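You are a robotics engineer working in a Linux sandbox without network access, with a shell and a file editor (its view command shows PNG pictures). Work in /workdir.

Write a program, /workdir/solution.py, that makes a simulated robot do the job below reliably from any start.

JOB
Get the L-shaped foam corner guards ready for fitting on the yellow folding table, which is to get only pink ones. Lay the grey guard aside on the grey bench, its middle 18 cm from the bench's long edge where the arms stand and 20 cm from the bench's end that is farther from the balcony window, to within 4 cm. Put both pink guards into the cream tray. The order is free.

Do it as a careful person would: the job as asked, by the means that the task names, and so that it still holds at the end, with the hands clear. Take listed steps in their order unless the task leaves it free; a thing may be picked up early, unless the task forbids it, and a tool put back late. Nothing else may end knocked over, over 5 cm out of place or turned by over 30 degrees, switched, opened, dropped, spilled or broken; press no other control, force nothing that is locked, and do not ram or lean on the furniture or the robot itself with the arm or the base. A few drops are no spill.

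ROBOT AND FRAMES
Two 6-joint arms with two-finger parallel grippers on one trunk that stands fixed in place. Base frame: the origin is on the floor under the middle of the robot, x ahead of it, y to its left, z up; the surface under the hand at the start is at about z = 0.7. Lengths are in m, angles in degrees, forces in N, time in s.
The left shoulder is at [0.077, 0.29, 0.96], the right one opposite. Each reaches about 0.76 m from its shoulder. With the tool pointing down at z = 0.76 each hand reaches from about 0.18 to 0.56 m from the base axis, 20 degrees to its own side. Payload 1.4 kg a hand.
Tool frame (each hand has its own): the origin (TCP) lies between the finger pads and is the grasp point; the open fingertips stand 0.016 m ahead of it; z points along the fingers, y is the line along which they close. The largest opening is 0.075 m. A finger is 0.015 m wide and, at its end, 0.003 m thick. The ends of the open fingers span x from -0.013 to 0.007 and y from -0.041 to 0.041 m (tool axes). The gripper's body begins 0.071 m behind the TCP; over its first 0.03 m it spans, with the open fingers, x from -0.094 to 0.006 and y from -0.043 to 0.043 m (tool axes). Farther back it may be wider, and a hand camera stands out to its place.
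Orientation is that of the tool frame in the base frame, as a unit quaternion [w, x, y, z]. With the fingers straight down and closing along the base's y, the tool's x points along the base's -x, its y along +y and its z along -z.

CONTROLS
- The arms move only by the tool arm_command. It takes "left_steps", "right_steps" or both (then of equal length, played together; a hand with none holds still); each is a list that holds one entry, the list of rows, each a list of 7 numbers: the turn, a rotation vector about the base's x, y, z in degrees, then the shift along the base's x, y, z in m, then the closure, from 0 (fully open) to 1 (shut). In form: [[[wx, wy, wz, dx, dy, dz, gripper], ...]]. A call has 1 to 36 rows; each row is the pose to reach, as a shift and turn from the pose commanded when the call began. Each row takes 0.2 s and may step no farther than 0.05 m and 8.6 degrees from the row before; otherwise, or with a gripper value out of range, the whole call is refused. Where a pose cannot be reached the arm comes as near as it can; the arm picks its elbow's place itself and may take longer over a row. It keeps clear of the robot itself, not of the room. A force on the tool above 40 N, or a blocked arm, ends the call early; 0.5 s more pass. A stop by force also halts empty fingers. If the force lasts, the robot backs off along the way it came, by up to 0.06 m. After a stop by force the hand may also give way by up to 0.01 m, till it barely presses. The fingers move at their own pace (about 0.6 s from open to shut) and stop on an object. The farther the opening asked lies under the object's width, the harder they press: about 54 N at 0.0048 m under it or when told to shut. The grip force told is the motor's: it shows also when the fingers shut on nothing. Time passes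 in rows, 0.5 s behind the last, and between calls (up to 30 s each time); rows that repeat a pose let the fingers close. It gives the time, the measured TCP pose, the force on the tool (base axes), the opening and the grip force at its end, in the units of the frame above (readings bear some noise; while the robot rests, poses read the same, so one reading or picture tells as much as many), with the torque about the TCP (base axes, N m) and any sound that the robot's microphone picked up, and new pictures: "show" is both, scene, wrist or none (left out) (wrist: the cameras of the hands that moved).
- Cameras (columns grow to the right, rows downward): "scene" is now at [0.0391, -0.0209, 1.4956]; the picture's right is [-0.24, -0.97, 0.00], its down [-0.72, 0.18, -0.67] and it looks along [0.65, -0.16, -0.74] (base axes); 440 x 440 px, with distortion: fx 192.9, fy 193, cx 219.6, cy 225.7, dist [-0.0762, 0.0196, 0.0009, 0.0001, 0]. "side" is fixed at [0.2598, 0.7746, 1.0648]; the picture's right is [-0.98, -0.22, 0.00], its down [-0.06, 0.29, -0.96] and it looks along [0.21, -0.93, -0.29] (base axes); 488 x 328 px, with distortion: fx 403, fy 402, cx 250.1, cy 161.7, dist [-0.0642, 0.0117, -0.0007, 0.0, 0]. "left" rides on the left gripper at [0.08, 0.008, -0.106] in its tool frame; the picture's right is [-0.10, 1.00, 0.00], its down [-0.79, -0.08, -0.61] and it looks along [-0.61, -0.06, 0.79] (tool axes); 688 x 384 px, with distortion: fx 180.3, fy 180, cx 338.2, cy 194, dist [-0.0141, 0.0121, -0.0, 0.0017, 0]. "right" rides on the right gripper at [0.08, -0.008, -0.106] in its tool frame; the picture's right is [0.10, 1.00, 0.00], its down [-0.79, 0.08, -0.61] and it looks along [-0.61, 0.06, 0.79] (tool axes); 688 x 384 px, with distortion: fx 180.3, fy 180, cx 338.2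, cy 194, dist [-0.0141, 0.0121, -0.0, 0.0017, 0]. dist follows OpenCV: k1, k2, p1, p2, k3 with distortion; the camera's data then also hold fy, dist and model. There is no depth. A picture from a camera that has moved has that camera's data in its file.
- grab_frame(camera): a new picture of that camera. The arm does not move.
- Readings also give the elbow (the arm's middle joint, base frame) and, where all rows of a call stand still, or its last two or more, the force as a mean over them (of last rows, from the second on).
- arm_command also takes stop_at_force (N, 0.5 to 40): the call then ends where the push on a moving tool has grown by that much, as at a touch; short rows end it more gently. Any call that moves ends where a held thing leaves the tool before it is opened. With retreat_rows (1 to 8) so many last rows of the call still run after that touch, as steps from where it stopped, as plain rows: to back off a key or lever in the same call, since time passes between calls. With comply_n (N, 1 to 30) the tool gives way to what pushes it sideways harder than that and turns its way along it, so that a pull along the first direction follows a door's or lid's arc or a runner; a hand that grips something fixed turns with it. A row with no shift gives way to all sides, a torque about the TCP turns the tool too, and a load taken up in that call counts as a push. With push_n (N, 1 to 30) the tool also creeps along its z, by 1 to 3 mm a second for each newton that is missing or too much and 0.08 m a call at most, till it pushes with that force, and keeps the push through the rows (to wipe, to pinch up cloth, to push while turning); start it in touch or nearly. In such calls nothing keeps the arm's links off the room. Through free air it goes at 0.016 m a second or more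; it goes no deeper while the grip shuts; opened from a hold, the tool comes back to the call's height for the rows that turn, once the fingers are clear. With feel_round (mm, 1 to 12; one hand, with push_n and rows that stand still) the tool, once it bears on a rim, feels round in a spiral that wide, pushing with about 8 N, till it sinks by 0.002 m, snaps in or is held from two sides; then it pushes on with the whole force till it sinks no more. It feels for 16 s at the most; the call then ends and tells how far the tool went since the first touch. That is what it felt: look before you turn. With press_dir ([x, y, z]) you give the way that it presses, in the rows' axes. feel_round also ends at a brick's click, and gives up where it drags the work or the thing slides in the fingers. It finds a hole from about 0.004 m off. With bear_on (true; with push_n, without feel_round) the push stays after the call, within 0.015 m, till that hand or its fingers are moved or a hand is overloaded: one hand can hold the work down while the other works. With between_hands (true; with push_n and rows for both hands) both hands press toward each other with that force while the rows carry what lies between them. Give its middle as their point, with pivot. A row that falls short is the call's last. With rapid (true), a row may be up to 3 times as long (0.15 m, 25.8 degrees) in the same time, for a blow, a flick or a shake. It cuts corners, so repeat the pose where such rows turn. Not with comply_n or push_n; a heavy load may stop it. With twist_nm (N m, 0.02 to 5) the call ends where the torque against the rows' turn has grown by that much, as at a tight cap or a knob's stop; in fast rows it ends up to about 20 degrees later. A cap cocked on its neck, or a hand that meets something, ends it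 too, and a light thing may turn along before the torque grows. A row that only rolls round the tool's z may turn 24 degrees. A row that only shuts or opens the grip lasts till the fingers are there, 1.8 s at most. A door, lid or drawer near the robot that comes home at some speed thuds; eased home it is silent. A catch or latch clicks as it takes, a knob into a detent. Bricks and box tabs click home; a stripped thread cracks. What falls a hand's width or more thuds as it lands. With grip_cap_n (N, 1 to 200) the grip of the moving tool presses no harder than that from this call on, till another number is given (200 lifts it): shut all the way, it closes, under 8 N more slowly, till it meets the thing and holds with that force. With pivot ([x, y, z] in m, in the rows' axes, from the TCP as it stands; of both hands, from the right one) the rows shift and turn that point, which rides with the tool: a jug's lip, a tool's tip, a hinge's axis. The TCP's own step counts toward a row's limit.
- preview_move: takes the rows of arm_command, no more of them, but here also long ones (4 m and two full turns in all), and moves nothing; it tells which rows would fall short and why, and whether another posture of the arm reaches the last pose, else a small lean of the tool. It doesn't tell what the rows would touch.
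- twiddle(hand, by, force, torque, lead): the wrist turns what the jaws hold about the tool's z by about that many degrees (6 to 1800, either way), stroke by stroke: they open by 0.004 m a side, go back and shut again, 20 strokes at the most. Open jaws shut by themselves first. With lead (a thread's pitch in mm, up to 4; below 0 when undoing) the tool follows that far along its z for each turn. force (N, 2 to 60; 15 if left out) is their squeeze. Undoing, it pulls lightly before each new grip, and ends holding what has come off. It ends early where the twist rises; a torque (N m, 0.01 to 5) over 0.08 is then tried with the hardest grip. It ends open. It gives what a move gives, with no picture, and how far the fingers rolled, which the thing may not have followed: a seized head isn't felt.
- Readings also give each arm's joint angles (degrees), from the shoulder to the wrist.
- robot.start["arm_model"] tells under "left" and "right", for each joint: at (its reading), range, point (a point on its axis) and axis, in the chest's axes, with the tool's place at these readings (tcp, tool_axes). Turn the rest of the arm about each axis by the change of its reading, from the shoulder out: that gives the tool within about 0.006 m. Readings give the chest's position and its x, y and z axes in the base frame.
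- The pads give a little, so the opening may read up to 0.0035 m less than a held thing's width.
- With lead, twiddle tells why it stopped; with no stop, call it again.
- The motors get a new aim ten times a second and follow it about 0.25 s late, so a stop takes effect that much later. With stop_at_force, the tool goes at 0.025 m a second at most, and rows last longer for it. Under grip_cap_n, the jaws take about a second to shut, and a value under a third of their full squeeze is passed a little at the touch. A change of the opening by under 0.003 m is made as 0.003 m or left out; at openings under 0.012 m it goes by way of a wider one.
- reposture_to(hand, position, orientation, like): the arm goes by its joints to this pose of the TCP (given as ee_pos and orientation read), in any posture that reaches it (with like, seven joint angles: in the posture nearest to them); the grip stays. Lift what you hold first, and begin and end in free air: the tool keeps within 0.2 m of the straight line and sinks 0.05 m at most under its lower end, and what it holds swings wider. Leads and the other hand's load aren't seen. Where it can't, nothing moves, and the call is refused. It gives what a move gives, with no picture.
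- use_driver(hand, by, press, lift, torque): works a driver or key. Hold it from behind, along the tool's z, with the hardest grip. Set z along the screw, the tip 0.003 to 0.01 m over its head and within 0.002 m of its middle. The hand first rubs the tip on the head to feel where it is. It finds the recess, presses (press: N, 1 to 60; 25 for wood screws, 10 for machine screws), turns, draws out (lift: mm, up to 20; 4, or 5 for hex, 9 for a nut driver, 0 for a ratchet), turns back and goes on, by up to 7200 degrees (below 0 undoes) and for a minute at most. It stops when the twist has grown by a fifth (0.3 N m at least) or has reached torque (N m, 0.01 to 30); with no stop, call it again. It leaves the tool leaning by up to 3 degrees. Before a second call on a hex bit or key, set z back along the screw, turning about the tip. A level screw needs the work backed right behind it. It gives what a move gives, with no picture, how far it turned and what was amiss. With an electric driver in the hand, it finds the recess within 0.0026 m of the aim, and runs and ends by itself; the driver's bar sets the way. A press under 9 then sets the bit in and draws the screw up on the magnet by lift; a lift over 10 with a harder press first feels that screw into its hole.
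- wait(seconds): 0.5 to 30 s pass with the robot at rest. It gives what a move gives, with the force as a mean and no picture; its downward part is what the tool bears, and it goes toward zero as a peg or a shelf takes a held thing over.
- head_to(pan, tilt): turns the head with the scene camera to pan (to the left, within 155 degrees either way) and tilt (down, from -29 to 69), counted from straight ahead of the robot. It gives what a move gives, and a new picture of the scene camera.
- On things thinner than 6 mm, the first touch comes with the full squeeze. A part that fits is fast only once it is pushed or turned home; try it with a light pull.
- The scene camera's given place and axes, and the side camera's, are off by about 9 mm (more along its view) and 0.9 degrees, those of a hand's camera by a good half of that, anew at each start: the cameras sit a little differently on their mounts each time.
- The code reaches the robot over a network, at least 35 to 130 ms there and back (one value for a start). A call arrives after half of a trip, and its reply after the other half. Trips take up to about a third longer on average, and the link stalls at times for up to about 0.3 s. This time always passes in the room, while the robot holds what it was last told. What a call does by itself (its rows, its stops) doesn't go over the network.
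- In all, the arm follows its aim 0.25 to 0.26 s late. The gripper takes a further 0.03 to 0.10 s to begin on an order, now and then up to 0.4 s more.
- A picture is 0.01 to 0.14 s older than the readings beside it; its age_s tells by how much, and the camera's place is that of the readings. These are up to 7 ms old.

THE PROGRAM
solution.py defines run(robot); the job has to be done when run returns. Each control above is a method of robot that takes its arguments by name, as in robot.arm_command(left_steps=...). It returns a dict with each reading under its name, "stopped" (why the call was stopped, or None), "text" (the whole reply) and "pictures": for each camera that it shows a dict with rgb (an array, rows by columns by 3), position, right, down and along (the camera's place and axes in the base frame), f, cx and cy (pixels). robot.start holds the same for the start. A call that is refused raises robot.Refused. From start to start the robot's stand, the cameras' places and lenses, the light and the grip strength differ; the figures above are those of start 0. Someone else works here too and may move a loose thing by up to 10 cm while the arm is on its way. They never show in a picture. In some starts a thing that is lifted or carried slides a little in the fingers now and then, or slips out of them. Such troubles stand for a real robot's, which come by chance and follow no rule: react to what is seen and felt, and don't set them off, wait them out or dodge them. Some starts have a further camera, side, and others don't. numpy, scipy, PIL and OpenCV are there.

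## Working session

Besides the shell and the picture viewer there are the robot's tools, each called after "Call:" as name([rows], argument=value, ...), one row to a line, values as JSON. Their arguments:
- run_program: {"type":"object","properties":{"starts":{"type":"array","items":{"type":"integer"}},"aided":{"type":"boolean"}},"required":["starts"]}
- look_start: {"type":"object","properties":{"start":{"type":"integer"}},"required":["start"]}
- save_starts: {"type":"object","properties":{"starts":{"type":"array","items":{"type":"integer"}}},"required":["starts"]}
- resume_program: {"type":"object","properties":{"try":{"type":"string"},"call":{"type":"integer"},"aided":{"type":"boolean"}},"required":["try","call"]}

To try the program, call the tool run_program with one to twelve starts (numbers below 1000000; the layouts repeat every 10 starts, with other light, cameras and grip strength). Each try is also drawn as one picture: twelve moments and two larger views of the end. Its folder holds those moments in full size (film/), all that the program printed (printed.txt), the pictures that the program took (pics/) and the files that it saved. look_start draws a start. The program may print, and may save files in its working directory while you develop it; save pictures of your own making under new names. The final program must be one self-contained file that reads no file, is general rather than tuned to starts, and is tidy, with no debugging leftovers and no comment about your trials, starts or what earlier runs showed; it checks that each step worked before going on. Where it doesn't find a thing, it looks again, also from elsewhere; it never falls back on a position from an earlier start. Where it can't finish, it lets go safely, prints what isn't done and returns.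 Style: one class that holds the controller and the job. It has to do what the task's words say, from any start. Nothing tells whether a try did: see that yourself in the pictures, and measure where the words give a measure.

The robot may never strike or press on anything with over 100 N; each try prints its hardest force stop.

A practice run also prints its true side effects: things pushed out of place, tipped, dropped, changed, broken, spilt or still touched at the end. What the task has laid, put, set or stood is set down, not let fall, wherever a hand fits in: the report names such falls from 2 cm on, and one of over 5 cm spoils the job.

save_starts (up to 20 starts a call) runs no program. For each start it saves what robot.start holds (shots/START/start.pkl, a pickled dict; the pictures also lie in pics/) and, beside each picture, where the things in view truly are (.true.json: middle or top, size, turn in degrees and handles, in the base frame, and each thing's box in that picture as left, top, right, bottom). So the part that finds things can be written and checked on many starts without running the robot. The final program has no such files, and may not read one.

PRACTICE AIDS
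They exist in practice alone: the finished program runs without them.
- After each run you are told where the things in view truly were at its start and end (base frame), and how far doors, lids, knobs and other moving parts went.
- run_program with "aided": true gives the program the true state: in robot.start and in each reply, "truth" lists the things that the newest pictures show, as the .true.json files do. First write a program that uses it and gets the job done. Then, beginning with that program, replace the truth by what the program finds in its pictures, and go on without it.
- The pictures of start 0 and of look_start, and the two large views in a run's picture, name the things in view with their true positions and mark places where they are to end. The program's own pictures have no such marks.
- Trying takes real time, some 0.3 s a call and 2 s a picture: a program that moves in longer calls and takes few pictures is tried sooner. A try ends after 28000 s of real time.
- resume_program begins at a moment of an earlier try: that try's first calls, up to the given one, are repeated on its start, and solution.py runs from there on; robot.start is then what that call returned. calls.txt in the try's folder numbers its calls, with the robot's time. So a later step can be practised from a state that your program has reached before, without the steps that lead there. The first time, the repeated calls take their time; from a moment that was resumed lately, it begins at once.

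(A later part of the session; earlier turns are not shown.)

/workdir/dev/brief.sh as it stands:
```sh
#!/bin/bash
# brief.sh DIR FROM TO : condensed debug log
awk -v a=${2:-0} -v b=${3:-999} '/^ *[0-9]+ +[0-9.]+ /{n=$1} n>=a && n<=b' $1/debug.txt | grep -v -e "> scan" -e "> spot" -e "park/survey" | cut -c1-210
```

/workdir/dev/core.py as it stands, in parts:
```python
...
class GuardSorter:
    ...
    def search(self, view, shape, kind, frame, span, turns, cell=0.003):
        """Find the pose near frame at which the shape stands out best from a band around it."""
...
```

Call:
run_program(starts=[112,113,114,115,116,117,118,119,120,121,122,123], aided=false)

```text
start 112: the program ran to its end; ended at 147 s after 60 calls; force stops 0; side effects: none; picture: runs/020_start112/film.png
truly, at the start (base frame, m): spare corner guard middle [0.512, -0.13, 0.719], turned -90.0 degrees; grey bench top [0.465, 0.055, 0.7], turned -90.0 degrees; corner guard middle [0.492, 0.07, 0.717], turned -90.0 degrees; guard tray middle [0.49, -0.13, 0.717], turned -90.0 degrees; corner guard middle [0.512, 0.23, 0.717], turned -90.0 degrees
truly, at the end (base frame, m): spare corner guard middle [0.504, -0.353, 0.717], turned -85.0 degrees; grey bench top [0.465, 0.055, 0.7], turned -90.0 degrees; corner guard middle [0.461, -0.094, 0.719], turned -106.0 degrees; guard tray middle [0.49, -0.13, 0.717], turned -90.0 degrees; corner guard middle [0.517, -0.162, 0.719], turned -101.0 degrees
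truly, parts that move: spray bottle trigger turns from 0 (shut) to 20 (open) degrees: -0 at the start, -0 to -0 on the way, -0 at the end
Done: the grey guard lies aside and both pink guards are in the tray.

start 113: the program ran to its end; ended at 116 s after 49 calls; force stops 0; side effects: none; picture: runs/020_start113/film.png
truly, at the start (base frame, m): spare corner guard middle [0.512, -0.08, 0.719], turned -90.0 degrees; grey bench top [0.465, 0.105, 0.7], turned -90.0 degrees; corner guard middle [0.492, 0.12, 0.717], turned -90.0 degrees; guard tray middle [0.49, -0.08, 0.717], turned -90.0 degrees; corner guard middle [0.512, 0.28, 0.717], turned -90.0 degrees
truly, at the end (base frame, m): spare corner guard middle [0.502, -0.288, 0.717], turned -85.0 degrees; grey bench top [0.465, 0.105, 0.7], turned -90.0 degrees; corner guard middle [0.454, -0.04, 0.719], turned -46.0 degrees; guard tray middle [0.492, -0.081, 0.717], turned -90.0 degrees; corner guard middle [0.457, -0.114, 0.719], turned -139.0 degrees
Done: the grey guard lies aside and both pink guards are in the tray.

start 114: the program ran to its end; ended at 148 s after 60 calls; force stops 0; side effects: none; picture: runs/020_start114/film.png
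truly, at the start (base frame, m): spare corner guard middle [0.562, -0.08, 0.719], turned -90.0 degrees; grey bench top [0.515, 0.105, 0.7], turned -90.0 degrees; corner guard middle [0.542, 0.12, 0.717], turned -90.0 degrees; guard tray middle [0.54, -0.08, 0.717], turned -90.0 degrees; corner guard middle [0.562, 0.28, 0.717], turned -90.0 degrees
truly, at the end (base frame, m): spare corner guard middle [0.55, -0.294, 0.717], turned -89.0 degrees; grey bench top [0.515, 0.105, 0.7], turned -90.0 degrees; corner guard middle [0.5, -0.043, 0.719], turned -132.0 degrees; guard tray middle [0.54, -0.08, 0.717], turned -90.0 degrees; corner guard middle [0.556, -0.117, 0.719], turned -57.0 degrees
Done: the grey guard lies aside and both pink guards are in the tray.

start 115: the program ran to its end; ended at 143 s after 58 calls; force stops 0; side effects: none; picture: runs/020_start115/film.png
truly, at the start (base frame, m): spare corner guard middle [0.512, -0.13, 0.719], turned -90.0 degrees; grey bench top [0.465, 0.055, 0.7], turned -90.0 degrees; corner guard middle [0.492, 0.07, 0.717], turned -90.0 degrees; guard tray middle [0.49, -0.13, 0.717], turned -90.0 degrees; corner guard middle [0.512, 0.23, 0.717], turned -90.0 degrees
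truly, at the end (base frame, m): spare corner guard middle [0.5, -0.338, 0.717], turned -89.0 degrees; grey bench top [0.465, 0.055, 0.7], turned -90.0 degrees; corner guard middle [0.46, -0.08, 0.719], turned -139.0 degrees; guard tray middle [0.49, -0.13, 0.717], turned -90.0 degrees; corner guard middle [0.521, -0.152, 0.719], turned -90.0 degrees
truly, parts that move: spray bottle trigger turns from 0 (shut) to 20 (open) degrees: -0 at the start, -0 to -0 on the way, -0 at the end; inner table legs turns from 0 (shut) to 60 (open) degrees: -0 at the start, -0 to -0 on the way, -0 at the end
Done: the grey guard lies aside and both pink guards are in the tray.

start 116: the program ran to its end; ended at 175 s after 72 calls; force stops 0; side effects: none; picture: runs/020_start116/film.png
truly, at the start (base frame, m): spare corner guard middle [0.512, -0.08, 0.719], turned -90.0 degrees; grey bench top [0.465, 0.105, 0.7], turned -90.0 degrees; corner guard middle [0.492, 0.12, 0.717], turned -90.0 degrees; guard tray middle [0.49, -0.08, 0.717], turned -90.0 degrees; corner guard middle [0.512, 0.28, 0.717], turned -90.0 degrees
truly, at the end (base frame, m): spare corner guard middle [0.496, -0.305, 0.717], turned -83.0 degrees; grey bench top [0.465, 0.105, 0.7], turned -90.0 degrees; corner guard middle [0.443, -0.033, 0.719], turned -44.0 degrees; guard tray middle [0.485, -0.087, 0.717], turned -90.0 degrees; corner guard middle [0.511, -0.127, 0.719], turned -134.0 degrees
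truly, parts that move: inner table legs turns from 0 (shut) to 60 (open) degrees: -0 at the start, -0 to -0 on the way, -0 at the end
Done: the grey guard lies aside and both pink guards are in the tray.

start 117: the program ran to its end; ended at 145 s after 59 calls; force stops 0; side effects: none; picture: runs/020_start117/film.png
truly, at the start (base frame, m): spare corner guard middle [0.562, -0.08, 0.719], turned -90.0 degrees; grey bench top [0.515, 0.105, 0.7], turned -90.0 degrees; corner guard middle [0.542, 0.12, 0.717], turned -90.0 degrees; guard tray middle [0.54, -0.08, 0.717], turned -90.0 degrees; corner guard middle [0.562, 0.28, 0.717], turned -90.0 degrees
truly, at the end (base frame, m): spare corner guard middle [0.557, -0.299, 0.717], turned -71.0 degrees; grey bench top [0.515, 0.105, 0.7], turned -90.0 degrees; corner guard middle [0.499, -0.042, 0.719], turned -132.0 degrees; guard tray middle [0.54, -0.08, 0.717], turned -90.0 degrees; corner guard middle [0.563, -0.104, 0.719], turned -89.0 degrees
truly, parts that move: spray bottle trigger turns from 0 (shut) to 20 (open) degrees: -0 at the start, -0 to -0 on the way, -0 at the end
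Done: the grey guard lies aside and both pink guards are in the tray.

start 118: the program ran to its end; ended at 142 s after 61 calls; force stops 0; side effects: none; picture: runs/020_start118/film.png
truly, at the start (base frame, m): spare corner guard middle [0.512, -0.13, 0.719], turned -90.0 degrees; grey bench top [0.465, 0.055, 0.7], turned -90.0 degrees; corner guard middle [0.492, 0.07, 0.717], turned -90.0 degrees; guard tray middle [0.49, -0.13, 0.717], turned -90.0 degrees; corner guard middle [0.512, 0.23, 0.717], turned -90.0 degrees
truly, at the end (base frame, m): spare corner guard middle [0.507, -0.348, 0.717], turned -87.0 degrees; grey bench top [0.465, 0.055, 0.7], turned -90.0 degrees; corner guard middle [0.461, -0.081, 0.719], turned -140.0 degrees; guard tray middle [0.49, -0.13, 0.717], turned -90.0 degrees; corner guard middle [0.518, -0.155, 0.719], turned -88.0 degrees
truly, parts that move: spray bottle trigger turns from 0 (shut) to 20 (open) degrees: -0 at the start, -0 to -0 on the way, -0 at the end
Done: the grey guard lies aside and both pink guards are in the tray.

start 119: the program ran to its end; ended at 147 s after 60 calls; force stops 0; side effects: none; picture: runs/020_start119/film.png
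truly, at the start (base frame, m): spare corner guard middle [0.512, -0.13, 0.719], turned -90.0 degrees; grey bench top [0.465, 0.055, 0.7], turned -90.0 degrees; corner guard middle [0.492, 0.07, 0.717], turned -90.0 degrees; guard tray middle [0.49, -0.13, 0.717], turned -90.0 degrees; corner guard middle [0.512, 0.23, 0.717], turned -90.0 degrees
truly, at the end (base frame, m): spare corner guard middle [0.503, -0.333, 0.717], turned -88.0 degrees; grey bench top [0.465, 0.055, 0.7], turned -90.0 degrees; corner guard middle [0.459, -0.079, 0.719], turned -143.0 degrees; guard tray middle [0.495, -0.133, 0.717], turned -90.0 degrees; corner guard middle [0.519, -0.154, 0.719], turned -90.0 degrees
truly, parts that move: spray bottle trigger turns from 0 (shut) to 20 (open) degrees: -0 at the start, -0 to -0 on the way, -0 at the end
Done: the grey guard lies aside and both pink guards are in the tray.

start 120: the program ran to its end; ended at 143 s after 60 calls; force stops 0; side effects: none; picture: runs/020_start120/film.png
truly, at the start (base frame, m): spare corner guard middle [0.512, -0.08, 0.719], turned -90.0 degrees; grey bench top [0.465, 0.105, 0.7], turned -90.0 degrees; corner guard middle [0.492, 0.12, 0.717], turned -90.0 degrees; guard tray middle [0.49, -0.08, 0.717], turned -90.0 degrees; corner guard middle [0.512, 0.28, 0.717], turned -90.0 degrees
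truly, at the end (base frame, m): spare corner guard middle [0.501, -0.301, 0.717], turned -92.0 degrees; grey bench top [0.465, 0.105, 0.7], turned -90.0 degrees; corner guard middle [0.45, -0.038, 0.719], turned -44.0 degrees; guard tray middle [0.49, -0.085, 0.717], turned -90.0 degrees; corner guard middle [0.527, -0.117, 0.719], turned -78.0 degrees
truly, parts that move: spray bottle trigger turns from 0 (shut) to 20 (open) degrees: -0 at the start, -0 to -0 on the way, -0 at the end
Done: the grey guard lies aside and both pink guards are in the tray.

start 121: the program ran to its end; ended at 146 s after 59 calls; force stops 0; side effects: none; picture: runs/020_start121/film.png
truly, at the start (base frame, m): spare corner guard middle [0.562, -0.08, 0.719], turned -90.0 degrees; grey bench top [0.515, 0.105, 0.7], turned -90.0 degrees; corner guard middle [0.542, 0.12, 0.717], turned -90.0 degrees; guard tray middle [0.54, -0.08, 0.717], turned -90.0 degrees; corner guard middle [0.562, 0.28, 0.717], turned -90.0 degrees
truly, at the end (base frame, m): spare corner guard middle [0.542, -0.292, 0.717], turned -86.0 degrees; grey bench top [0.515, 0.105, 0.7], turned -90.0 degrees; corner guard middle [0.494, -0.042, 0.719], turned -131.0 degrees; guard tray middle [0.54, -0.078, 0.717], turned -90.0 degrees; corner guard middle [0.561, -0.11, 0.719], turned -56.0 degrees
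Done: the grey guard lies aside and both pink guards are in the tray.

start 122: the program ran to its end; ended at 149 s after 59 calls; force stops 0; side effects: none; picture: runs/020_start122/film.png
truly, at the start (base frame, m): spare corner guard middle [0.512, -0.13, 0.719], turned -90.0 degrees; grey bench top [0.465, 0.055, 0.7], turned -90.0 degrees; corner guard middle [0.492, 0.07, 0.717], turned -90.0 degrees; guard tray middle [0.49, -0.13, 0.717], turned -90.0 degrees; corner guard middle [0.512, 0.23, 0.717], turned -90.0 degrees
truly, at the end (base frame, m): spare corner guard middle [0.5, -0.354, 0.717], turned -87.0 degrees; grey bench top [0.465, 0.055, 0.7], turned -90.0 degrees; corner guard middle [0.459, -0.079, 0.719], turned -139.0 degrees; guard tray middle [0.49, -0.13, 0.717], turned -90.0 degrees; corner guard middle [0.514, -0.154, 0.719], turned -90.0 degrees
truly, parts that move: inner table legs turns from 0 (shut) to 60 (open) degrees: -0 at the start, -0 to -0 on the way, -0 at the end
Done: the grey guard lies aside and both pink guards are in the tray.

start 123: the program ran to its end; ended at 116 s after 48 calls; force stops 0; side effects: none; picture: runs/020_start123/film.png
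truly, at the start (base frame, m): spare corner guard middle [0.512, -0.08, 0.719], turned -90.0 degrees; grey bench top [0.465, 0.105, 0.7], turned -90.0 degrees; corner guard middle [0.492, 0.12, 0.717], turned -90.0 degrees; guard tray middle [0.49, -0.08, 0.717], turned -90.0 degrees; corner guard middle [0.512, 0.28, 0.717], turned -90.0 degrees
truly, at the end (base frame, m): spare corner guard middle [0.506, -0.291, 0.717], turned -92.0 degrees; grey bench top [0.465, 0.105, 0.7], turned -90.0 degrees; corner guard middle [0.45, -0.043, 0.719], turned -46.0 degrees; guard tray middle [0.49, -0.083, 0.717], turned -90.0 degrees; corner guard middle [0.455, -0.114, 0.719], turned -141.0 degrees
truly, parts that move: spray bottle trigger turns from 0 (shut) to 20 (open) degrees: -0 at the start, -0 to -0 on the way, -0 at the end
Done: the grey guard lies aside and both pink guards are in the tray.
```

```bash
cd /workdir && grep -c "left the tool" runs/020_start*/debug.txt | grep -v ":0"; grep -e next_move -e "> transfer" -e TEXT -e pull_clear -e "> pick" -e "None" runs/020_start116/debug.txt | cut -c1-200; echo; for s in 112 114 117 120; do echo == $s; grep -e "carry/" -e "set_gap/pick" runs/020_start$s/debug.txt | cut -c1-100 | sed -n 7,9p; done
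```

```text
runs/020_start116/debug.txt:2
      > next_move (grey, [0.5132 -0.0722 -0.8], (right, 1, 0, 25), [0.4991 -0.2946 0.1])
      > pick True aim [ 0.5206 -0.0576  0.7236]
      > transfer slipped False
      > next_move (pink, [0.4874 0.1195 -0.4], (left, -1, 0, 25), [0.4454 -0.0418 43.9])
      > pick True aim [0.5037 0.0844 0.7283]
      > transfer slipped False
      > next_move (pink, [0.5167 0.2714 1.6], (left, 1, 0, 25), [0.4226 0.0923 0.1])
      > pick True aim [0.5266 0.3046 0.7252]
      > transfer slipped False
      > next_move (pink, [0.4365 0.1141 15.3], (right, 1, 0, 30), [0.4810 -0.1306 44.3])
      > pick True aim [0.4273 0.1411 0.7248]
     TEXT ['stopped in row 6 (right hand): the held thing left the tool; the commanded pose is now the measured one']
      > transfer slipped True
      > next_move (pink, [0.3796 0.0520 142.1], (right, -1, 0, 25), [0.5074 -0.1257 134.5])
      > pick True aim [0.3892 0.0765 0.719 ]
      > transfer slipped False
      > next_move None

== 112
 39   97.8 set_gap/pick          left   [0.5218 0.2533 0.7191] [3.3, -1.3, 1.3] 0.0282 4.4 
 40   99.6 carry/transfer        left   [0.517  0.2549 0.749 ] [0.2, -0.7, -0.2] 0.0259 8.9 
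 41  101.6 carry/transfer        left   [0.4431 0.1352 0.7536] [3.9, -0.5, -2.6] 0.0253 5.5 
== 114
 39   97.9 set_gap/pick          left   [0.5702 0.255  0.7153] [-5.2, -0.8, 1.8] 0.03 2.7 
 40   99.1 carry/transfer        left   [0.5658 0.2548 0.7447] [-1.0, -0.4, -1.8] 0.0277 5.8 
 41  101.8 carry/transfer        left   [0.4692 0.0751 0.7486] [2.0, -0.8, -1.5] 0.0266 5.9 
== 117
 37   93.9 set_gap/pick          left   [0.5658 0.2557 0.7154] [-4.2, 0.7, 1.4] 0.029 4.3 
 38   95.6 carry/transfer        left   [0.5626 0.2564 0.7452] [-0.7, -0.3, -1.7] 0.027 5.5 
 39   98.2 carry/transfer        left   [0.4707 0.0738 0.7484] [-1.2, 0.8, -1.4] 0.0261 5.2 
== 120
 39   95.0 set_gap/pick          left   [0.5282 0.3034 0.7234] [0.4, 0.7, -0.1] 0.0275 4.4 
 40   97.0 carry/transfer        left   [0.5228 0.3037 0.7529] [-0.3, -0.6, -2.0] 0.0256 6.5 
 41   99.4 carry/transfer        left   [0.432  0.1507 0.7579] [2.8, -1.4, -2.2] 0.0254 5.6 
```

View /workdir/runs/020_start116/film.png

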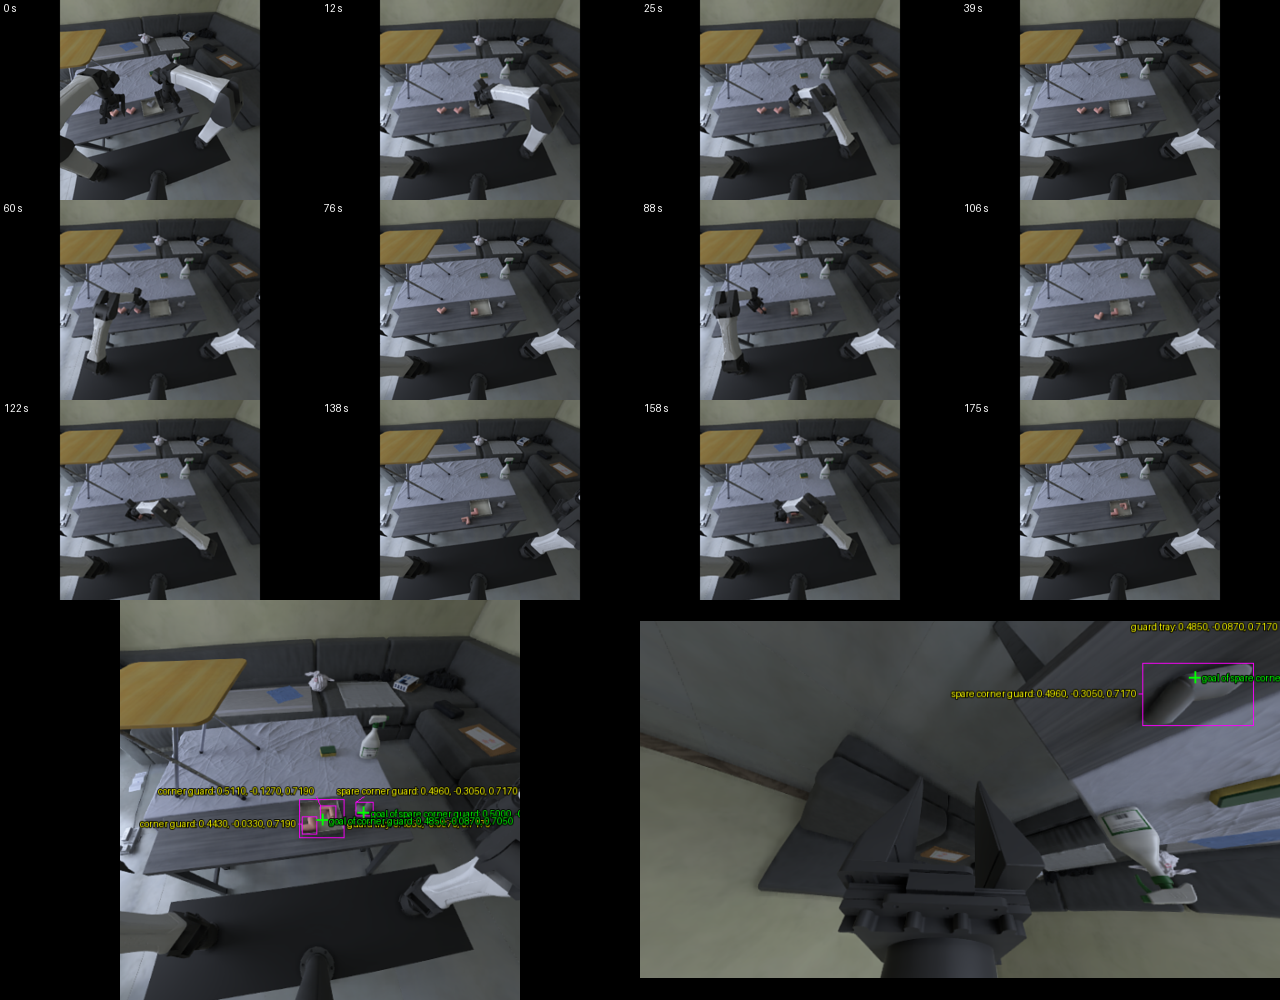

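Call:
run_program(starts=[124,125,126,127,128,129,130,131,132,133,134,135], aided=false)

```text
start 124: the program ran to its end; ended at 149 s after 59 calls; force stops 0; side effects: none; picture: runs/021_start124/film.png
truly, at the start (base frame, m): spare corner guard middle [0.562, -0.08, 0.719], turned -90.0 degrees; grey bench top [0.515, 0.105, 0.7], turned -90.0 degrees; corner guard middle [0.542, 0.12, 0.717], turned -90.0 degrees; guard tray middle [0.54, -0.08, 0.717], turned -90.0 degrees; corner guard middle [0.562, 0.28, 0.717], turned -90.0 degrees
truly, at the end (base frame, m): spare corner guard middle [0.55, -0.3, 0.717], turned -86.0 degrees; grey bench top [0.515, 0.105, 0.7], turned -90.0 degrees; corner guard middle [0.501, -0.045, 0.719], turned -120.0 degrees; guard tray middle [0.537, -0.078, 0.717], turned -90.0 degrees; corner guard middle [0.569, -0.106, 0.719], turned -91.0 degrees
truly, parts that move: spray bottle trigger turns from 0 (shut) to 20 (open) degrees: -0 at the start, -0 to -0 on the way, -0 at the end
Done: the grey guard lies aside and both pink guards are in the tray.

start 125: the program ran to its end; ended at 145 s after 60 calls; force stops 0; side effects: none; picture: runs/021_start125/film.png
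truly, at the start (base frame, m): spare corner guard middle [0.512, -0.13, 0.719], turned -90.0 degrees; grey bench top [0.465, 0.055, 0.7], turned -90.0 degrees; corner guard middle [0.492, 0.07, 0.717], turned -90.0 degrees; guard tray middle [0.49, -0.13, 0.717], turned -90.0 degrees; corner guard middle [0.512, 0.23, 0.717], turned -90.0 degrees
truly, at the end (base frame, m): spare corner guard middle [0.498, -0.335, 0.717], turned -84.0 degrees; grey bench top [0.465, 0.055, 0.7], turned -90.0 degrees; corner guard middle [0.464, -0.079, 0.719], turned -140.0 degrees; guard tray middle [0.49, -0.13, 0.717], turned -90.0 degrees; corner guard middle [0.517, -0.157, 0.719], turned -89.0 degrees
truly, parts that move: inner table legs turns from 0 (shut) to 60 (open) degrees: -0 at the start, -0 to -0 on the way, -0 at the end
Done: the grey guard lies aside and both pink guards are in the tray.

start 126: the program ran to its end; ended at 147 s after 60 calls; force stops 0; side effects: none; picture: runs/021_start126/film.png
truly, at the start (base frame, m): spare corner guard middle [0.512, -0.08, 0.719], turned -90.0 degrees; grey bench top [0.465, 0.105, 0.7], turned -90.0 degrees; corner guard middle [0.492, 0.12, 0.717], turned -90.0 degrees; guard tray middle [0.49, -0.08, 0.717], turned -90.0 degrees; corner guard middle [0.512, 0.28, 0.717], turned -90.0 degrees
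truly, at the end (base frame, m): spare corner guard middle [0.502, -0.299, 0.717], turned -85.0 degrees; grey bench top [0.465, 0.105, 0.7], turned -90.0 degrees; corner guard middle [0.449, -0.036, 0.719], turned -43.0 degrees; guard tray middle [0.492, -0.089, 0.717], turned -90.0 degrees; corner guard middle [0.464, -0.131, 0.719], turned -44.0 degrees
truly, parts that move: inner table legs turns from 0 (shut) to 60 (open) degrees: -0 at the start, -0 to -0 on the way, -0 at the end
Done: the grey guard lies aside and both pink guards are in the tray.

start 127: the program ran to its end; ended at 153 s after 66 calls; force stops 0; side effects: none; picture: runs/021_start127/film.png
truly, at the start (base frame, m): spare corner guard middle [0.562, -0.08, 0.719], turned -90.0 degrees; grey bench top [0.515, 0.105, 0.7], turned -90.0 degrees; corner guard middle [0.542, 0.12, 0.717], turned -90.0 degrees; guard tray middle [0.54, -0.08, 0.717], turned -90.0 degrees; corner guard middle [0.562, 0.28, 0.717], turned -90.0 degrees
truly, at the end (base frame, m): spare corner guard middle [0.544, -0.298, 0.717], turned -88.0 degrees; grey bench top [0.515, 0.105, 0.7], turned -90.0 degrees; corner guard middle [0.496, -0.04, 0.719], turned -132.0 degrees; guard tray middle [0.54, -0.08, 0.717], turned -90.0 degrees; corner guard middle [0.566, -0.102, 0.719], turned -91.0 degrees
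Done: the grey guard lies aside and both pink guards are in the tray.

start 128: the program ran to its end; ended at 145 s after 60 calls; force stops 0; side effects: none; picture: runs/021_start128/film.png
truly, at the start (base frame, m): spare corner guard middle [0.512, -0.13, 0.719], turned -90.0 degrees; grey bench top [0.465, 0.055, 0.7], turned -90.0 degrees; corner guard middle [0.492, 0.07, 0.717], turned -90.0 degrees; guard tray middle [0.49, -0.13, 0.717], turned -90.0 degrees; corner guard middle [0.512, 0.23, 0.717], turned -90.0 degrees
truly, at the end (base frame, m): spare corner guard middle [0.503, -0.341, 0.717], turned -89.0 degrees; grey bench top [0.465, 0.055, 0.7], turned -90.0 degrees; corner guard middle [0.455, -0.08, 0.719], turned -135.0 degrees; guard tray middle [0.487, -0.13, 0.717], turned -89.0 degrees; corner guard middle [0.512, -0.15, 0.719], turned -88.0 degrees
Done: the grey guard lies aside and both pink guards are in the tray.

start 129: the program ran to its end; ended at 145 s after 60 calls; force stops 0; side effects: none; picture: runs/021_start129/film.png
truly, at the start (base frame, m): spare corner guard middle [0.512, -0.13, 0.719], turned -90.0 degrees; grey bench top [0.465, 0.055, 0.7], turned -90.0 degrees; corner guard middle [0.492, 0.07, 0.717], turned -90.0 degrees; guard tray middle [0.49, -0.13, 0.717], turned -90.0 degrees; corner guard middle [0.512, 0.23, 0.717], turned -90.0 degrees
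truly, at the end (base frame, m): spare corner guard middle [0.5, -0.336, 0.717], turned -82.0 degrees; grey bench top [0.465, 0.055, 0.7], turned -90.0 degrees; corner guard middle [0.453, -0.092, 0.719], turned -130.0 degrees; guard tray middle [0.496, -0.133, 0.717], turned -91.0 degrees; corner guard middle [0.523, -0.154, 0.719], turned -91.0 degrees
truly, parts that move: inner table legs turns from 0 (shut) to 60 (open) degrees: -0 at the start, -0 to -0 on the way, -0 at the end
Done: the grey guard lies aside and both pink guards are in the tray.

start 130: the program ran to its end; ended at 149 s after 60 calls; force stops 0; side effects: none; picture: runs/021_start130/film.png
truly, at the start (base frame, m): spare corner guard middle [0.512, -0.08, 0.719], turned -90.0 degrees; grey bench top [0.465, 0.105, 0.7], turned -90.0 degrees; corner guard middle [0.492, 0.12, 0.717], turned -90.0 degrees; guard tray middle [0.49, -0.08, 0.717], turned -90.0 degrees; corner guard middle [0.512, 0.28, 0.717], turned -90.0 degrees
truly, at the end (base frame, m): spare corner guard middle [0.503, -0.311, 0.717], turned -91.0 degrees; grey bench top [0.465, 0.105, 0.7], turned -90.0 degrees; corner guard middle [0.449, -0.039, 0.719], turned -42.0 degrees; guard tray middle [0.491, -0.09, 0.717], turned -90.0 degrees; corner guard middle [0.509, -0.133, 0.719], turned -39.0 degrees
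truly, parts that move: spray bottle trigger turns from 0 (shut) to 20 (open) degrees: -0 at the start, -0 to -0 on the way, -0 at the end
Done: the grey guard lies aside and both pink guards are in the tray.

start 131: the program ran to its end; ended at 150 s after 60 calls; force stops 0; side effects: none; picture: runs/021_start131/film.png
truly, at the start (base frame, m): spare corner guard middle [0.562, -0.08, 0.719], turned -90.0 degrees; grey bench top [0.515, 0.105, 0.7], turned -90.0 degrees; corner guard middle [0.542, 0.12, 0.717], turned -90.0 degrees; guard tray middle [0.54, -0.08, 0.717], turned -90.0 degrees; corner guard middle [0.562, 0.28, 0.717], turned -90.0 degrees
truly, at the end (base frame, m): spare corner guard middle [0.55, -0.298, 0.717], turned -87.0 degrees; grey bench top [0.515, 0.105, 0.7], turned -90.0 degrees; corner guard middle [0.51, -0.04, 0.719], turned -135.0 degrees; guard tray middle [0.553, -0.077, 0.717], turned -91.0 degrees; corner guard middle [0.566, -0.105, 0.719], turned -47.0 degrees
Done: the grey guard lies aside and both pink guards are in the tray.

start 132: the program ran to its end; ended at 148 s after 60 calls; force stops 0; side effects: none; picture: runs/021_start132/film.png
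truly, at the start (base frame, m): spare corner guard middle [0.512, -0.13, 0.719], turned -90.0 degrees; grey bench top [0.465, 0.055, 0.7], turned -90.0 degrees; corner guard middle [0.492, 0.07, 0.717], turned -90.0 degrees; guard tray middle [0.49, -0.13, 0.717], turned -90.0 degrees; corner guard middle [0.512, 0.23, 0.717], turned -90.0 degrees
truly, at the end (base frame, m): spare corner guard middle [0.505, -0.35, 0.717], turned -89.0 degrees; grey bench top [0.465, 0.055, 0.7], turned -90.0 degrees; corner guard middle [0.456, -0.069, 0.719], turned -138.0 degrees; guard tray middle [0.486, -0.126, 0.717], turned -89.0 degrees; corner guard middle [0.512, -0.15, 0.719], turned -89.0 degrees
Done: the grey guard lies aside and both pink guards are in the tray.

start 133: the program ran to its end; ended at 119 s after 48 calls; force stops 0; side effects: none; picture: runs/021_start133/film.png
truly, at the start (base frame, m): spare corner guard middle [0.512, -0.08, 0.719], turned -90.0 degrees; grey bench top [0.465, 0.105, 0.7], turned -90.0 degrees; corner guard middle [0.492, 0.12, 0.717], turned -90.0 degrees; guard tray middle [0.49, -0.08, 0.717], turned -90.0 degrees; corner guard middle [0.512, 0.28, 0.717], turned -90.0 degrees
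truly, at the end (base frame, m): spare corner guard middle [0.505, -0.294, 0.717], turned -93.0 degrees; grey bench top [0.465, 0.105, 0.7], turned -90.0 degrees; corner guard middle [0.45, -0.041, 0.719], turned -46.0 degrees; guard tray middle [0.489, -0.081, 0.717], turned -90.0 degrees; corner guard middle [0.458, -0.116, 0.719], turned -140.0 degrees
truly, parts that move: spray bottle trigger turns from 0 (shut) to 20 (open) degrees: -0 at the start, -0 to -0 on the way, -0 at the end
Done: the grey guard lies aside and both pink guards are in the tray.

start 134: the program ran to its end; ended at 148 s after 61 calls; force stops 0; side effects: none; picture: runs/021_start134/film.png
truly, at the start (base frame, m): spare corner guard middle [0.562, -0.08, 0.719], turned -90.0 degrees; grey bench top [0.515, 0.105, 0.7], turned -90.0 degrees; corner guard middle [0.542, 0.12, 0.717], turned -90.0 degrees; guard tray middle [0.54, -0.08, 0.717], turned -90.0 degrees; corner guard middle [0.562, 0.28, 0.717], turned -90.0 degrees
truly, at the end (base frame, m): spare corner guard middle [0.551, -0.305, 0.717], turned -89.0 degrees; grey bench top [0.515, 0.105, 0.7], turned -90.0 degrees; corner guard middle [0.504, -0.042, 0.719], turned -134.0 degrees; guard tray middle [0.54, -0.08, 0.717], turned -90.0 degrees; corner guard middle [0.566, -0.107, 0.719], turned -89.0 degrees
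truly, parts that move: spray bottle trigger turns from 0 (shut) to 20 (open) degrees: -0 at the start, -0 to -0 on the way, -0 at the end
Done: the grey guard lies aside and both pink guards are in the tray.

start 135: the program ran to its end; ended at 146 s after 60 calls; force stops 0; side effects: none; picture: runs/021_start135/film.png
truly, at the start (base frame, m): spare corner guard middle [0.512, -0.13, 0.719], turned -90.0 degrees; grey bench top [0.465, 0.055, 0.7], turned -90.0 degrees; corner guard middle [0.492, 0.07, 0.717], turned -90.0 degrees; guard tray middle [0.49, -0.13, 0.717], turned -90.0 degrees; corner guard middle [0.512, 0.23, 0.717], turned -90.0 degrees
truly, at the end (base frame, m): spare corner guard middle [0.503, -0.339, 0.717], turned -83.0 degrees; grey bench top [0.465, 0.055, 0.7], turned -90.0 degrees; corner guard middle [0.463, -0.076, 0.719], turned -140.0 degrees; guard tray middle [0.49, -0.129, 0.717], turned -90.0 degrees; corner guard middle [0.517, -0.151, 0.719], turned -86.0 degrees
Done: the grey guard lies aside and both pink guards are in the tray.
```

```bash
cd /workdir && cat > dev/t36.py <<'E'
import glob, re, sys, numpy as np
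for d in sorted(glob.glob('runs/0*_start*')):
    n = int(d[5:8])
    if n < int(sys.argv[1]): continue
    try: L = open(d + '/debug.txt').read().split('\n')
    except Exception: continue
    prev = None; mv = None
    for l in L:
        if 'next_move' in l: mv = l.strip()[12:]
        m = re.search(r'survey bench \[(.*?)\] tray \[(.*?)\]', l)
        if m:
            b, t = (np.array(x.split(), float) for x in m.groups())
            p = (t - b)[:2]
            if prev is not None and np.abs(p - prev).max() > 0.0055: print(d[5:], np.round((p-prev)*1000), mv)
            prev = p
E
python3 dev/t36.py 19; grep -c "left the tool" runs/021_start*/debug.txt | grep -v ":0"; grep -e next_move -e "> transfer" -e TEXT -e line_up -e "None" runs/021_start127/debug.txt | cut -c1-160
```

```text
019_start100 [  1. -11.] (pink, [0.4956 0.1133 0.5], (left, -1, 0, 30), [0.4532 -0.0478 45.1])
020_start116 [-0. -6.] (pink, [0.4874 0.1195 -0.4], (left, -1, 0, 25), [0.4454 -0.0418 43.9])
020_start119 [ 6. -4.] (pink, [0.4985 0.0778 -0.7], (left, -1, 0, 30), [0.4646 -0.0723 315.3])
021_start126 [ 1. -9.] (pink, [0.4859 0.1191 0.3], (left, -1, 0, 25), [0.4448 -0.0420 45.3])
021_start129 [ 6. -3.] (grey, [0.5201 -0.1353 -0.7], (right, 1, 0, 30), [0.5038 -0.3509 -0.7])
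021_start130 [ 1. -9.] (pink, [0.4942 0.1140 1.5], (left, -1, 0, 30), [0.4521 -0.0474 44.9])
021_start131 [13.  3.] (pink, [0.4609 0.0992 31.5], (right, 1, 0, 30), [0.5683 -0.1155 30.1])
      > next_move (grey, [0.5756 -0.0804 3.3], (right, 1, 0, 30), [0.5581 -0.3011 -0.1])
  8   20.8 line_up/transfer      right  [ 0.5693 -0.0532  0.792 ] [3.7, 1.6, -2.1] 0.0659 0.1 
  9   21.8 line_up/transfer      right  [ 0.57   -0.0531  0.7958] [-0.7, -0.5, -1.5] 0.0659 0.1 
 10   22.7 line_up/transfer      right  [ 0.5724 -0.0514  0.7978] [-5.5, -2.9, 1.3] 0.0659 0.1 
 11   23.9 line_up/transfer      right  [ 0.5749 -0.0494  0.7804] [-1.6, -1.5, 0.9] 0.0659 0.0 
 12   24.8 line_up/transfer      right  [ 0.572  -0.051   0.7664] [1.7, -0.3, 1.7] 0.0659 0.0 
 13   25.8 line_up/transfer      right  [ 0.5701 -0.0524  0.7598] [-0.8, -0.1, 2.2] 0.0659 0.0 
      > line_up True aim [ 0.5713 -0.0518  0.7217]
      > transfer slipped False
      > next_move (pink, [0.5408 0.1200 0.2], (left, 1, 0, 30), [0.4963 -0.0394 313.9])
      > transfer slipped False
      > next_move (pink, [0.5679 0.2847 0.4], (left, -1, 0, 25), [0.4582 0.0868 29.9])
      > transfer slipped False
      > next_move (pink, [0.4460 0.0799 27.7], (right, 1, 0, 30), [0.5546 -0.1002 -0.2])
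      > transfer slipped False
      > next_move None
```

```bash
cd /workdir && dev/brief.sh runs/021_start130 18 33; dev/brief.sh runs/021_start131 46 60; ls runs/021_start131/pics | tail -8; ls runs/021_start130/pics | grep left
```

```text
 18   40.8 head_to {'pan': -8, 'tilt': 55}
      > survey bench [0.4647 0.0938 0.5] tray [0.4921 -0.0875 -0.1] grey [0.5088 -0.3197 0.6] pinks ([0.4942 0.1140 1.5], [0.5115 0.2738 0.7]) offset [12. -8.  0.]
      > next_move (pink, [0.4942 0.1140 1.5], (left, -1, 0, 30), [0.4521 -0.0474 44.9])
 19   50.0 calibrate/transfer    left   [0.4119 0.103  0.9001] [-4.6, 3.0, -0.8] 0.0659 0.1 
      > calibrate [ 2.9 -1.7 -0.2]
 20   52.4 hover/transfer        left   [0.4582 0.1107 0.8439] [-3.4, 0.5, -0.1] 0.0659 0.1 
 21   53.6 hover/transfer        left   [0.4855 0.099  0.8045] [-4.9, 1.8, 1.1] 0.0659 0.1 
      > sight_guard guess [0.4942 0.1140 1.5] -> ([0.4975 0.1117 0.2], 0.008)
 22   55.8 close_in/transfer     left   [0.5082 0.0874 0.7678] [-4.6, 1.6, 1.6] 0.0659 0.0 
      > sight_guard guess [0.4975 0.1117 0.2] -> ([0.4943 0.1107 -0.1], 0.007)
 23   57.8 pick/transfer         left   [0.5123 0.0828 0.7346] [-0.4, 2.3, 2.1] 0.0659 0.0 
 24   58.8 pick/transfer         left   [0.5044 0.0856 0.7258] [3.3, -0.4, 2.2] 0.0659 0.1 
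 25   63.0 set_gap/pick          left   [0.5042 0.0855 0.7254] [2.0, 0.2, 0.9] 0.0273 7.3 
      > pick True aim [0.5048 0.0855 0.7288]
 26   64.9 carry/transfer        left   [0.5008 0.0881 0.784 ] [-0.6, -0.5, -2.7] 0.0246 6.2 
 27   67.1 carry/transfer        left   [ 0.4787 -0.0611  0.7988] [1.4, -1.2, 0.1] 0.0244 5.8 
      > sight_tray guess [0.4921 -0.0908 -0.1] -> [0.4867 -0.0962 1.2]
 28   70.4 set_down/transfer     left   [ 0.4731 -0.0675  0.7722] [-4.3, 4.0, 2.1] 0.0244 5.3 
 29   71.8 set_down/transfer     left   [ 0.4719 -0.0687  0.7282] [1.2, -1.1, 1.6] 0.0244 4.5 
 30   73.3 set_gap/let_go        left   [ 0.4729 -0.0691  0.7285] [2.8, -1.3, 2.0] 0.0462 0.1 
      > transfer slipped False
 33   80.0 head_to {'pan': -8, 'tilt': 55}
      > survey bench [0.4677 0.0915 0.5] tray [0.4963 -0.0989 0.6] grey [0.5117 -0.3215 0.3] pinks ([0.5151 0.2716 -0.3], [0.4550 -0.0480 47.3]) offset [ 16. -11.   0.]
      > next_move (pink, [0.5151 0.2716 -0.3], (left, 1, 0, 25), [0.4375 0.1113 0.5])
 46  112.5 head_to {'pan': -8, 'tilt': 55}
      > survey bench [0.5163 0.0963 0.3] tray [0.5432 -0.0805 0.1] grey [0.5557 -0.3018 3.5] pinks ([0.4609 0.0992 31.5], [0.5033 -0.0454 314.9]) offset [ 8. 11.  0.]
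      > next_move (pink, [0.4609 0.0992 31.5], (right, 1, 0, 30), [0.5683 -0.1155 30.1])
 47  121.0 hover/transfer        right  [0.4251 0.0896 0.8464] [-4.6, -5.3, -0.5] 0.0661 0.1 
 48  122.2 hover/transfer        right  [0.4463 0.1112 0.8066] [-5.7, -5.2, 0.2] 0.0661 0.0 
      > sight_guard guess [0.4609 0.0992 31.5] -> ([0.4540 0.1078 32.8], 0.009)
 49  124.2 close_in/transfer     right  [0.4485 0.1353 0.7705] [-5.5, -6.3, 0.4] 0.0661 0.0 
      > sight_guard guess [0.4540 0.1078 32.8] -> ([0.4531 0.1075 32.9], 0.009)
 50  126.1 pick/transfer         right  [0.4486 0.1351 0.7333] [-4.3, -5.1, 2.7] 0.0661 0.1 
 51  130.3 set_gap/pick          right  [0.4469 0.1341 0.7277] [-4.4, -4.7, 0.6] 0.0284 4.5 
      > pick True aim [0.4483 0.1345 0.7312]
 52  131.7 carry/transfer        right  [0.4464 0.1319 0.7852] [-1.4, -0.6, -1.4] 0.0274 4.7 
 53  134.5 carry/transfer        right  [ 0.5593 -0.0798  0.8024] [-6.5, -1.7, 0.6] 0.0274 4.8 
      > sight_tray guess [0.5354 -0.0723 0.1] -> [0.5409 -0.0692 1.0]
 54  137.7 set_down/transfer     right  [ 0.5579 -0.0794  0.7683] [-7.0, -2.0, 1.1] 0.0274 5.0 
 55  139.1 set_down/transfer     right  [ 0.5697 -0.0728  0.7444] [-6.6, -2.3, 3.4] 0.0236 6.0 
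 56  140.3 set_down/transfer     right  [ 0.5803 -0.0666  0.7437] [9.0, 2.6, 5.8] 0.0223 6.5 
 57  141.7 set_gap/let_go        right  [ 0.571  -0.0707  0.732 ] [-0.3, 0.1, 3.9] 0.0464 0.0 
      > transfer slipped False
 60  149.6 head_to {'pan': -8, 'tilt': 55}
      > survey bench [0.5103 0.1039 0.3] tray [0.5502 -0.0696 -0.4] grey [0.5504 -0.2947 3.5] pinks ([0.5673 -0.1000 44.5], [0.5093 -0.0351 317.9]) offset [ 1. 20.  0.]
      > next_move None
065_right.json
065_right.png
066_right.json
066_right.png
071_right.json
071_right.png
080_scene.json
080_scene.png
000_left.json
000_left.png
025_left.json
025_left.png
028_left.json
028_left.png
029_left.json
029_left.png
036_left.json
036_left.png
047_left.json
047_left.png
048_left.json
048_left.png
```

```bash
cd /workdir && for r in 019_start100 021_start126 020_start116 019_start106 019_start110 020_start120 020_start113; do echo $r; dev/brief.sh runs/$r 22 31 | grep -e "pick/" -e carry -e sight_tray -e set_down -e let_go -e "pick True"| cut -c1-110 | tail -8; done; python3 - <<'E'
from PIL import Image
import glob
W=Image.new('RGB',(688*2,384*2))
for i,r in enumerate(['021_start130','021_start126','019_start110','019_start106']):
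    f=sorted(glob.glob(f'runs/{r}/pics/0[3]*_left.png'))[0]; print(f)
    W.paste(Image.open(f).convert('RGB'),((i%2)*688,(i//2)*384))
W.save('/tmp/a.png')
E
```

```text
019_start100
 23   58.2 pick/transfer         left   [0.5052 0.0854 0.7261] [3.7, -1.4, 0.8] 0.0661 0.1 
      > pick True aim [0.5047 0.0853 0.7289]
 25   64.3 carry/transfer        left   [0.5028 0.0881 0.7842] [1.3, -2.0, -1.7] 0.026 6.0 
 26   66.5 carry/transfer        left   [ 0.4761 -0.0592  0.7985] [-5.9, 4.7, 0.2] 0.0258 6.0 
      > sight_tray guess [0.4923 -0.0903 0.1] -> [0.4858 -0.0954 0.7]
 27   69.8 set_down/transfer     left   [ 0.4733 -0.0658  0.7719] [-3.1, 2.4, 1.3] 0.0258 5.8 
 28   71.2 set_down/transfer     left   [ 0.4697 -0.0679  0.7281] [-2.6, 3.3, 1.7] 0.0258 5.2 
 29   72.6 set_gap/let_go        left   [ 0.4706 -0.068   0.7287] [-2.8, 3.0, 2.2] 0.0459 0.0 
021_start126
 24   59.7 pick/transfer         left   [0.5053 0.0833 0.7265] [-0.2, -0.1, 2.3] 0.0661 0.0 
      > pick True aim [0.5045 0.0845 0.7272]
 26   65.3 carry/transfer        left   [0.5007 0.0872 0.7838] [1.3, 0.1, -3.6] 0.0255 4.4 
 27   67.7 carry/transfer        left   [ 0.4791 -0.0624  0.7977] [-10.1, 11.3, 1.0] 0.0243 5.7 
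      > sight_tray guess [0.4930 -0.0913 0.3] -> [0.4871 -0.0962 1.3]
 28   70.7 set_down/transfer     left   [ 0.473  -0.0667  0.7684] [-1.7, 2.1, 1.5] 0.0243 5.4 
 29   72.2 set_down/transfer     left   [ 0.4723 -0.0687  0.7296] [-0.6, 0.4, 2.9] 0.0243 5.4 
 30   73.6 set_gap/let_go        left   [ 0.4733 -0.0679  0.7304] [0.5, 1.1, 2.9] 0.0464 0.0 
020_start116
 23   56.1 pick/transfer         left   [0.502 0.085 0.725] [0.3, -0.4, 0.7] 0.066 0.1 
      > pick True aim [0.5037 0.0844 0.7283]
 25   61.5 carry/transfer        left   [0.5004 0.0875 0.7836] [1.1, -0.1, -2.6] 0.0254 4.8 
 26   63.6 carry/transfer        left   [ 0.4779 -0.0621  0.797 ] [-4.7, 5.8, 1.0] 0.0242 5.2 
      > sight_tray guess [0.4908 -0.0923 -1.1] -> [0.4856 -0.0957 0.3]
 27   66.7 set_down/transfer     left   [ 0.4727 -0.0672  0.7717] [-0.6, 1.4, 1.4] 0.0242 5.3 
 28   68.0 set_down/transfer     left   [ 0.4702 -0.0666  0.7295] [0.6, -0.6, 2.3] 0.0242 5.8 
 29   69.4 set_gap/let_go        left   [ 0.4709 -0.0664  0.7302] [-1.9, 2.2, 2.6] 0.0461 0.1 
019_start106
 22   57.6 pick/transfer         left   [0.5071 0.086  0.7281] [-4.1, 0.8, 1.4] 0.0659 0.1 
      > pick True aim [0.5052 0.0846 0.7283]
 24   62.9 carry/transfer        left   [0.5021 0.0879 0.7854] [0.9, 0.4, -2.3] 0.0251 4.9 
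 25   65.1 carry/transfer        left   [ 0.4812 -0.0626  0.7982] [-8.7, 8.3, 0.5] 0.0251 4.6 
      > sight_tray guess [0.4955 -0.0920 -0.2] -> [0.4856 -0.0957 0.7]
 26   68.4 set_down/transfer     left   [ 0.4712 -0.0659  0.7676] [2.2, -2.0, 0.4] 0.0251 4.8 
 27   70.3 set_down/transfer     left   [ 0.4725 -0.068   0.7322] [1.3, -1.1, 2.6] 0.024 5.4 
 28   71.8 set_gap/let_go        left   [ 0.4714 -0.0681  0.7309] [-4.1, 4.6, 1.5] 0.0459 0.1 
019_start110
 23   57.5 pick/transfer         left   [0.5073 0.0841 0.7288] [-4.1, 2.3, 2.0] 0.0659 0.1 
      > pick True aim [0.5048 0.0846 0.7285]
 25   62.7 carry/transfer        left   [0.5006 0.087  0.7833] [0.4, 0.4, -2.1] 0.0256 4.3 
 26   64.8 carry/transfer        left   [ 0.4776 -0.0631  0.7974] [-9.1, 11.0, 1.5] 0.0245 5.2 
      > sight_tray guess [0.4923 -0.0925 -0.9] -> [0.4868 -0.0957 1.1]
 27   67.9 set_down/transfer     left   [ 0.4748 -0.068   0.7742] [0.4, -1.6, 0.9] 0.0245 4.1 
 28   69.5 set_down/transfer     left   [ 0.4737 -0.0674  0.7315] [-0.3, 0.1, 2.6] 0.0245 5.0 
 29   70.8 set_gap/let_go        left   [ 0.4721 -0.0677  0.729 ] [-0.7, 0.9, 2.7] 0.0456 0.1 
020_start120
 24   57.6 pick/transfer         left   [0.5044 0.0862 0.726 ] [3.6, -0.8, 1.9] 0.0659 0.0 
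      > pick True aim [0.5039 0.0862 0.7294]
 26   63.6 carry/transfer        left   [0.5005 0.089  0.7817] [0.0, -0.3, -2.1] 0.0256 4.9 
 27   65.8 carry/transfer        left   [ 0.4735 -0.0624  0.7991] [-5.0, 5.2, 0.4] 0.0256 5.4 
      > sight_tray guess [0.4880 -0.0907 -1.2] -> [0.4859 -0.0955 1.2]
 28   68.9 set_down/transfer     left   [ 0.4731 -0.0651  0.7735] [-0.1, 0.4, 1.6] 0.0256 5.2 
 29   70.3 set_down/transfer     left   [ 0.4709 -0.0672  0.7282] [-2.7, 3.8, 2.0] 0.0256 5.3 
 30   71.7 set_gap/let_go        left   [ 0.4713 -0.067   0.7283] [-2.5, 4.1, 2.3] 0.0456 0.0 
020_start113
      > pick True aim [0.5006 0.0969 0.7221]
 26   62.4 carry/transfer        left   [0.4968 0.098  0.7793] [-0.9, 0.1, -1.4] 0.0256 4.5 
 27   64.5 carry/transfer        left   [ 0.4709 -0.0514  0.7925] [-5.4, 4.9, 1.2] 0.0245 5.9 
      > sight_tray guess [0.4852 -0.0816 -0.6] -> [0.4889 -0.0824 1.2]
 28   67.4 set_down/transfer     left   [ 0.4726 -0.0529  0.7605] [-0.7, 0.4, 0.2] 0.0245 5.5 
 29   68.7 set_down/transfer     left   [ 0.4753 -0.055   0.7268] [-2.4, 1.6, 1.9] 0.0245 5.5 
 30   69.7 set_down/transfer     left   [ 0.4756 -0.055   0.7234] [2.6, -1.3, 1.6] 0.0245 4.9 
 31   71.1 set_gap/let_go        left   [ 0.4755 -0.0549  0.7233] [-0.6, 1.2, 2.3] 0.0454 0.0 
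runs/021_start130/pics/036_left.png
runs/021_start126/pics/036_left.png
runs/019_start110/pics/035_left.png
runs/019_start106/pics/034_left.png
```

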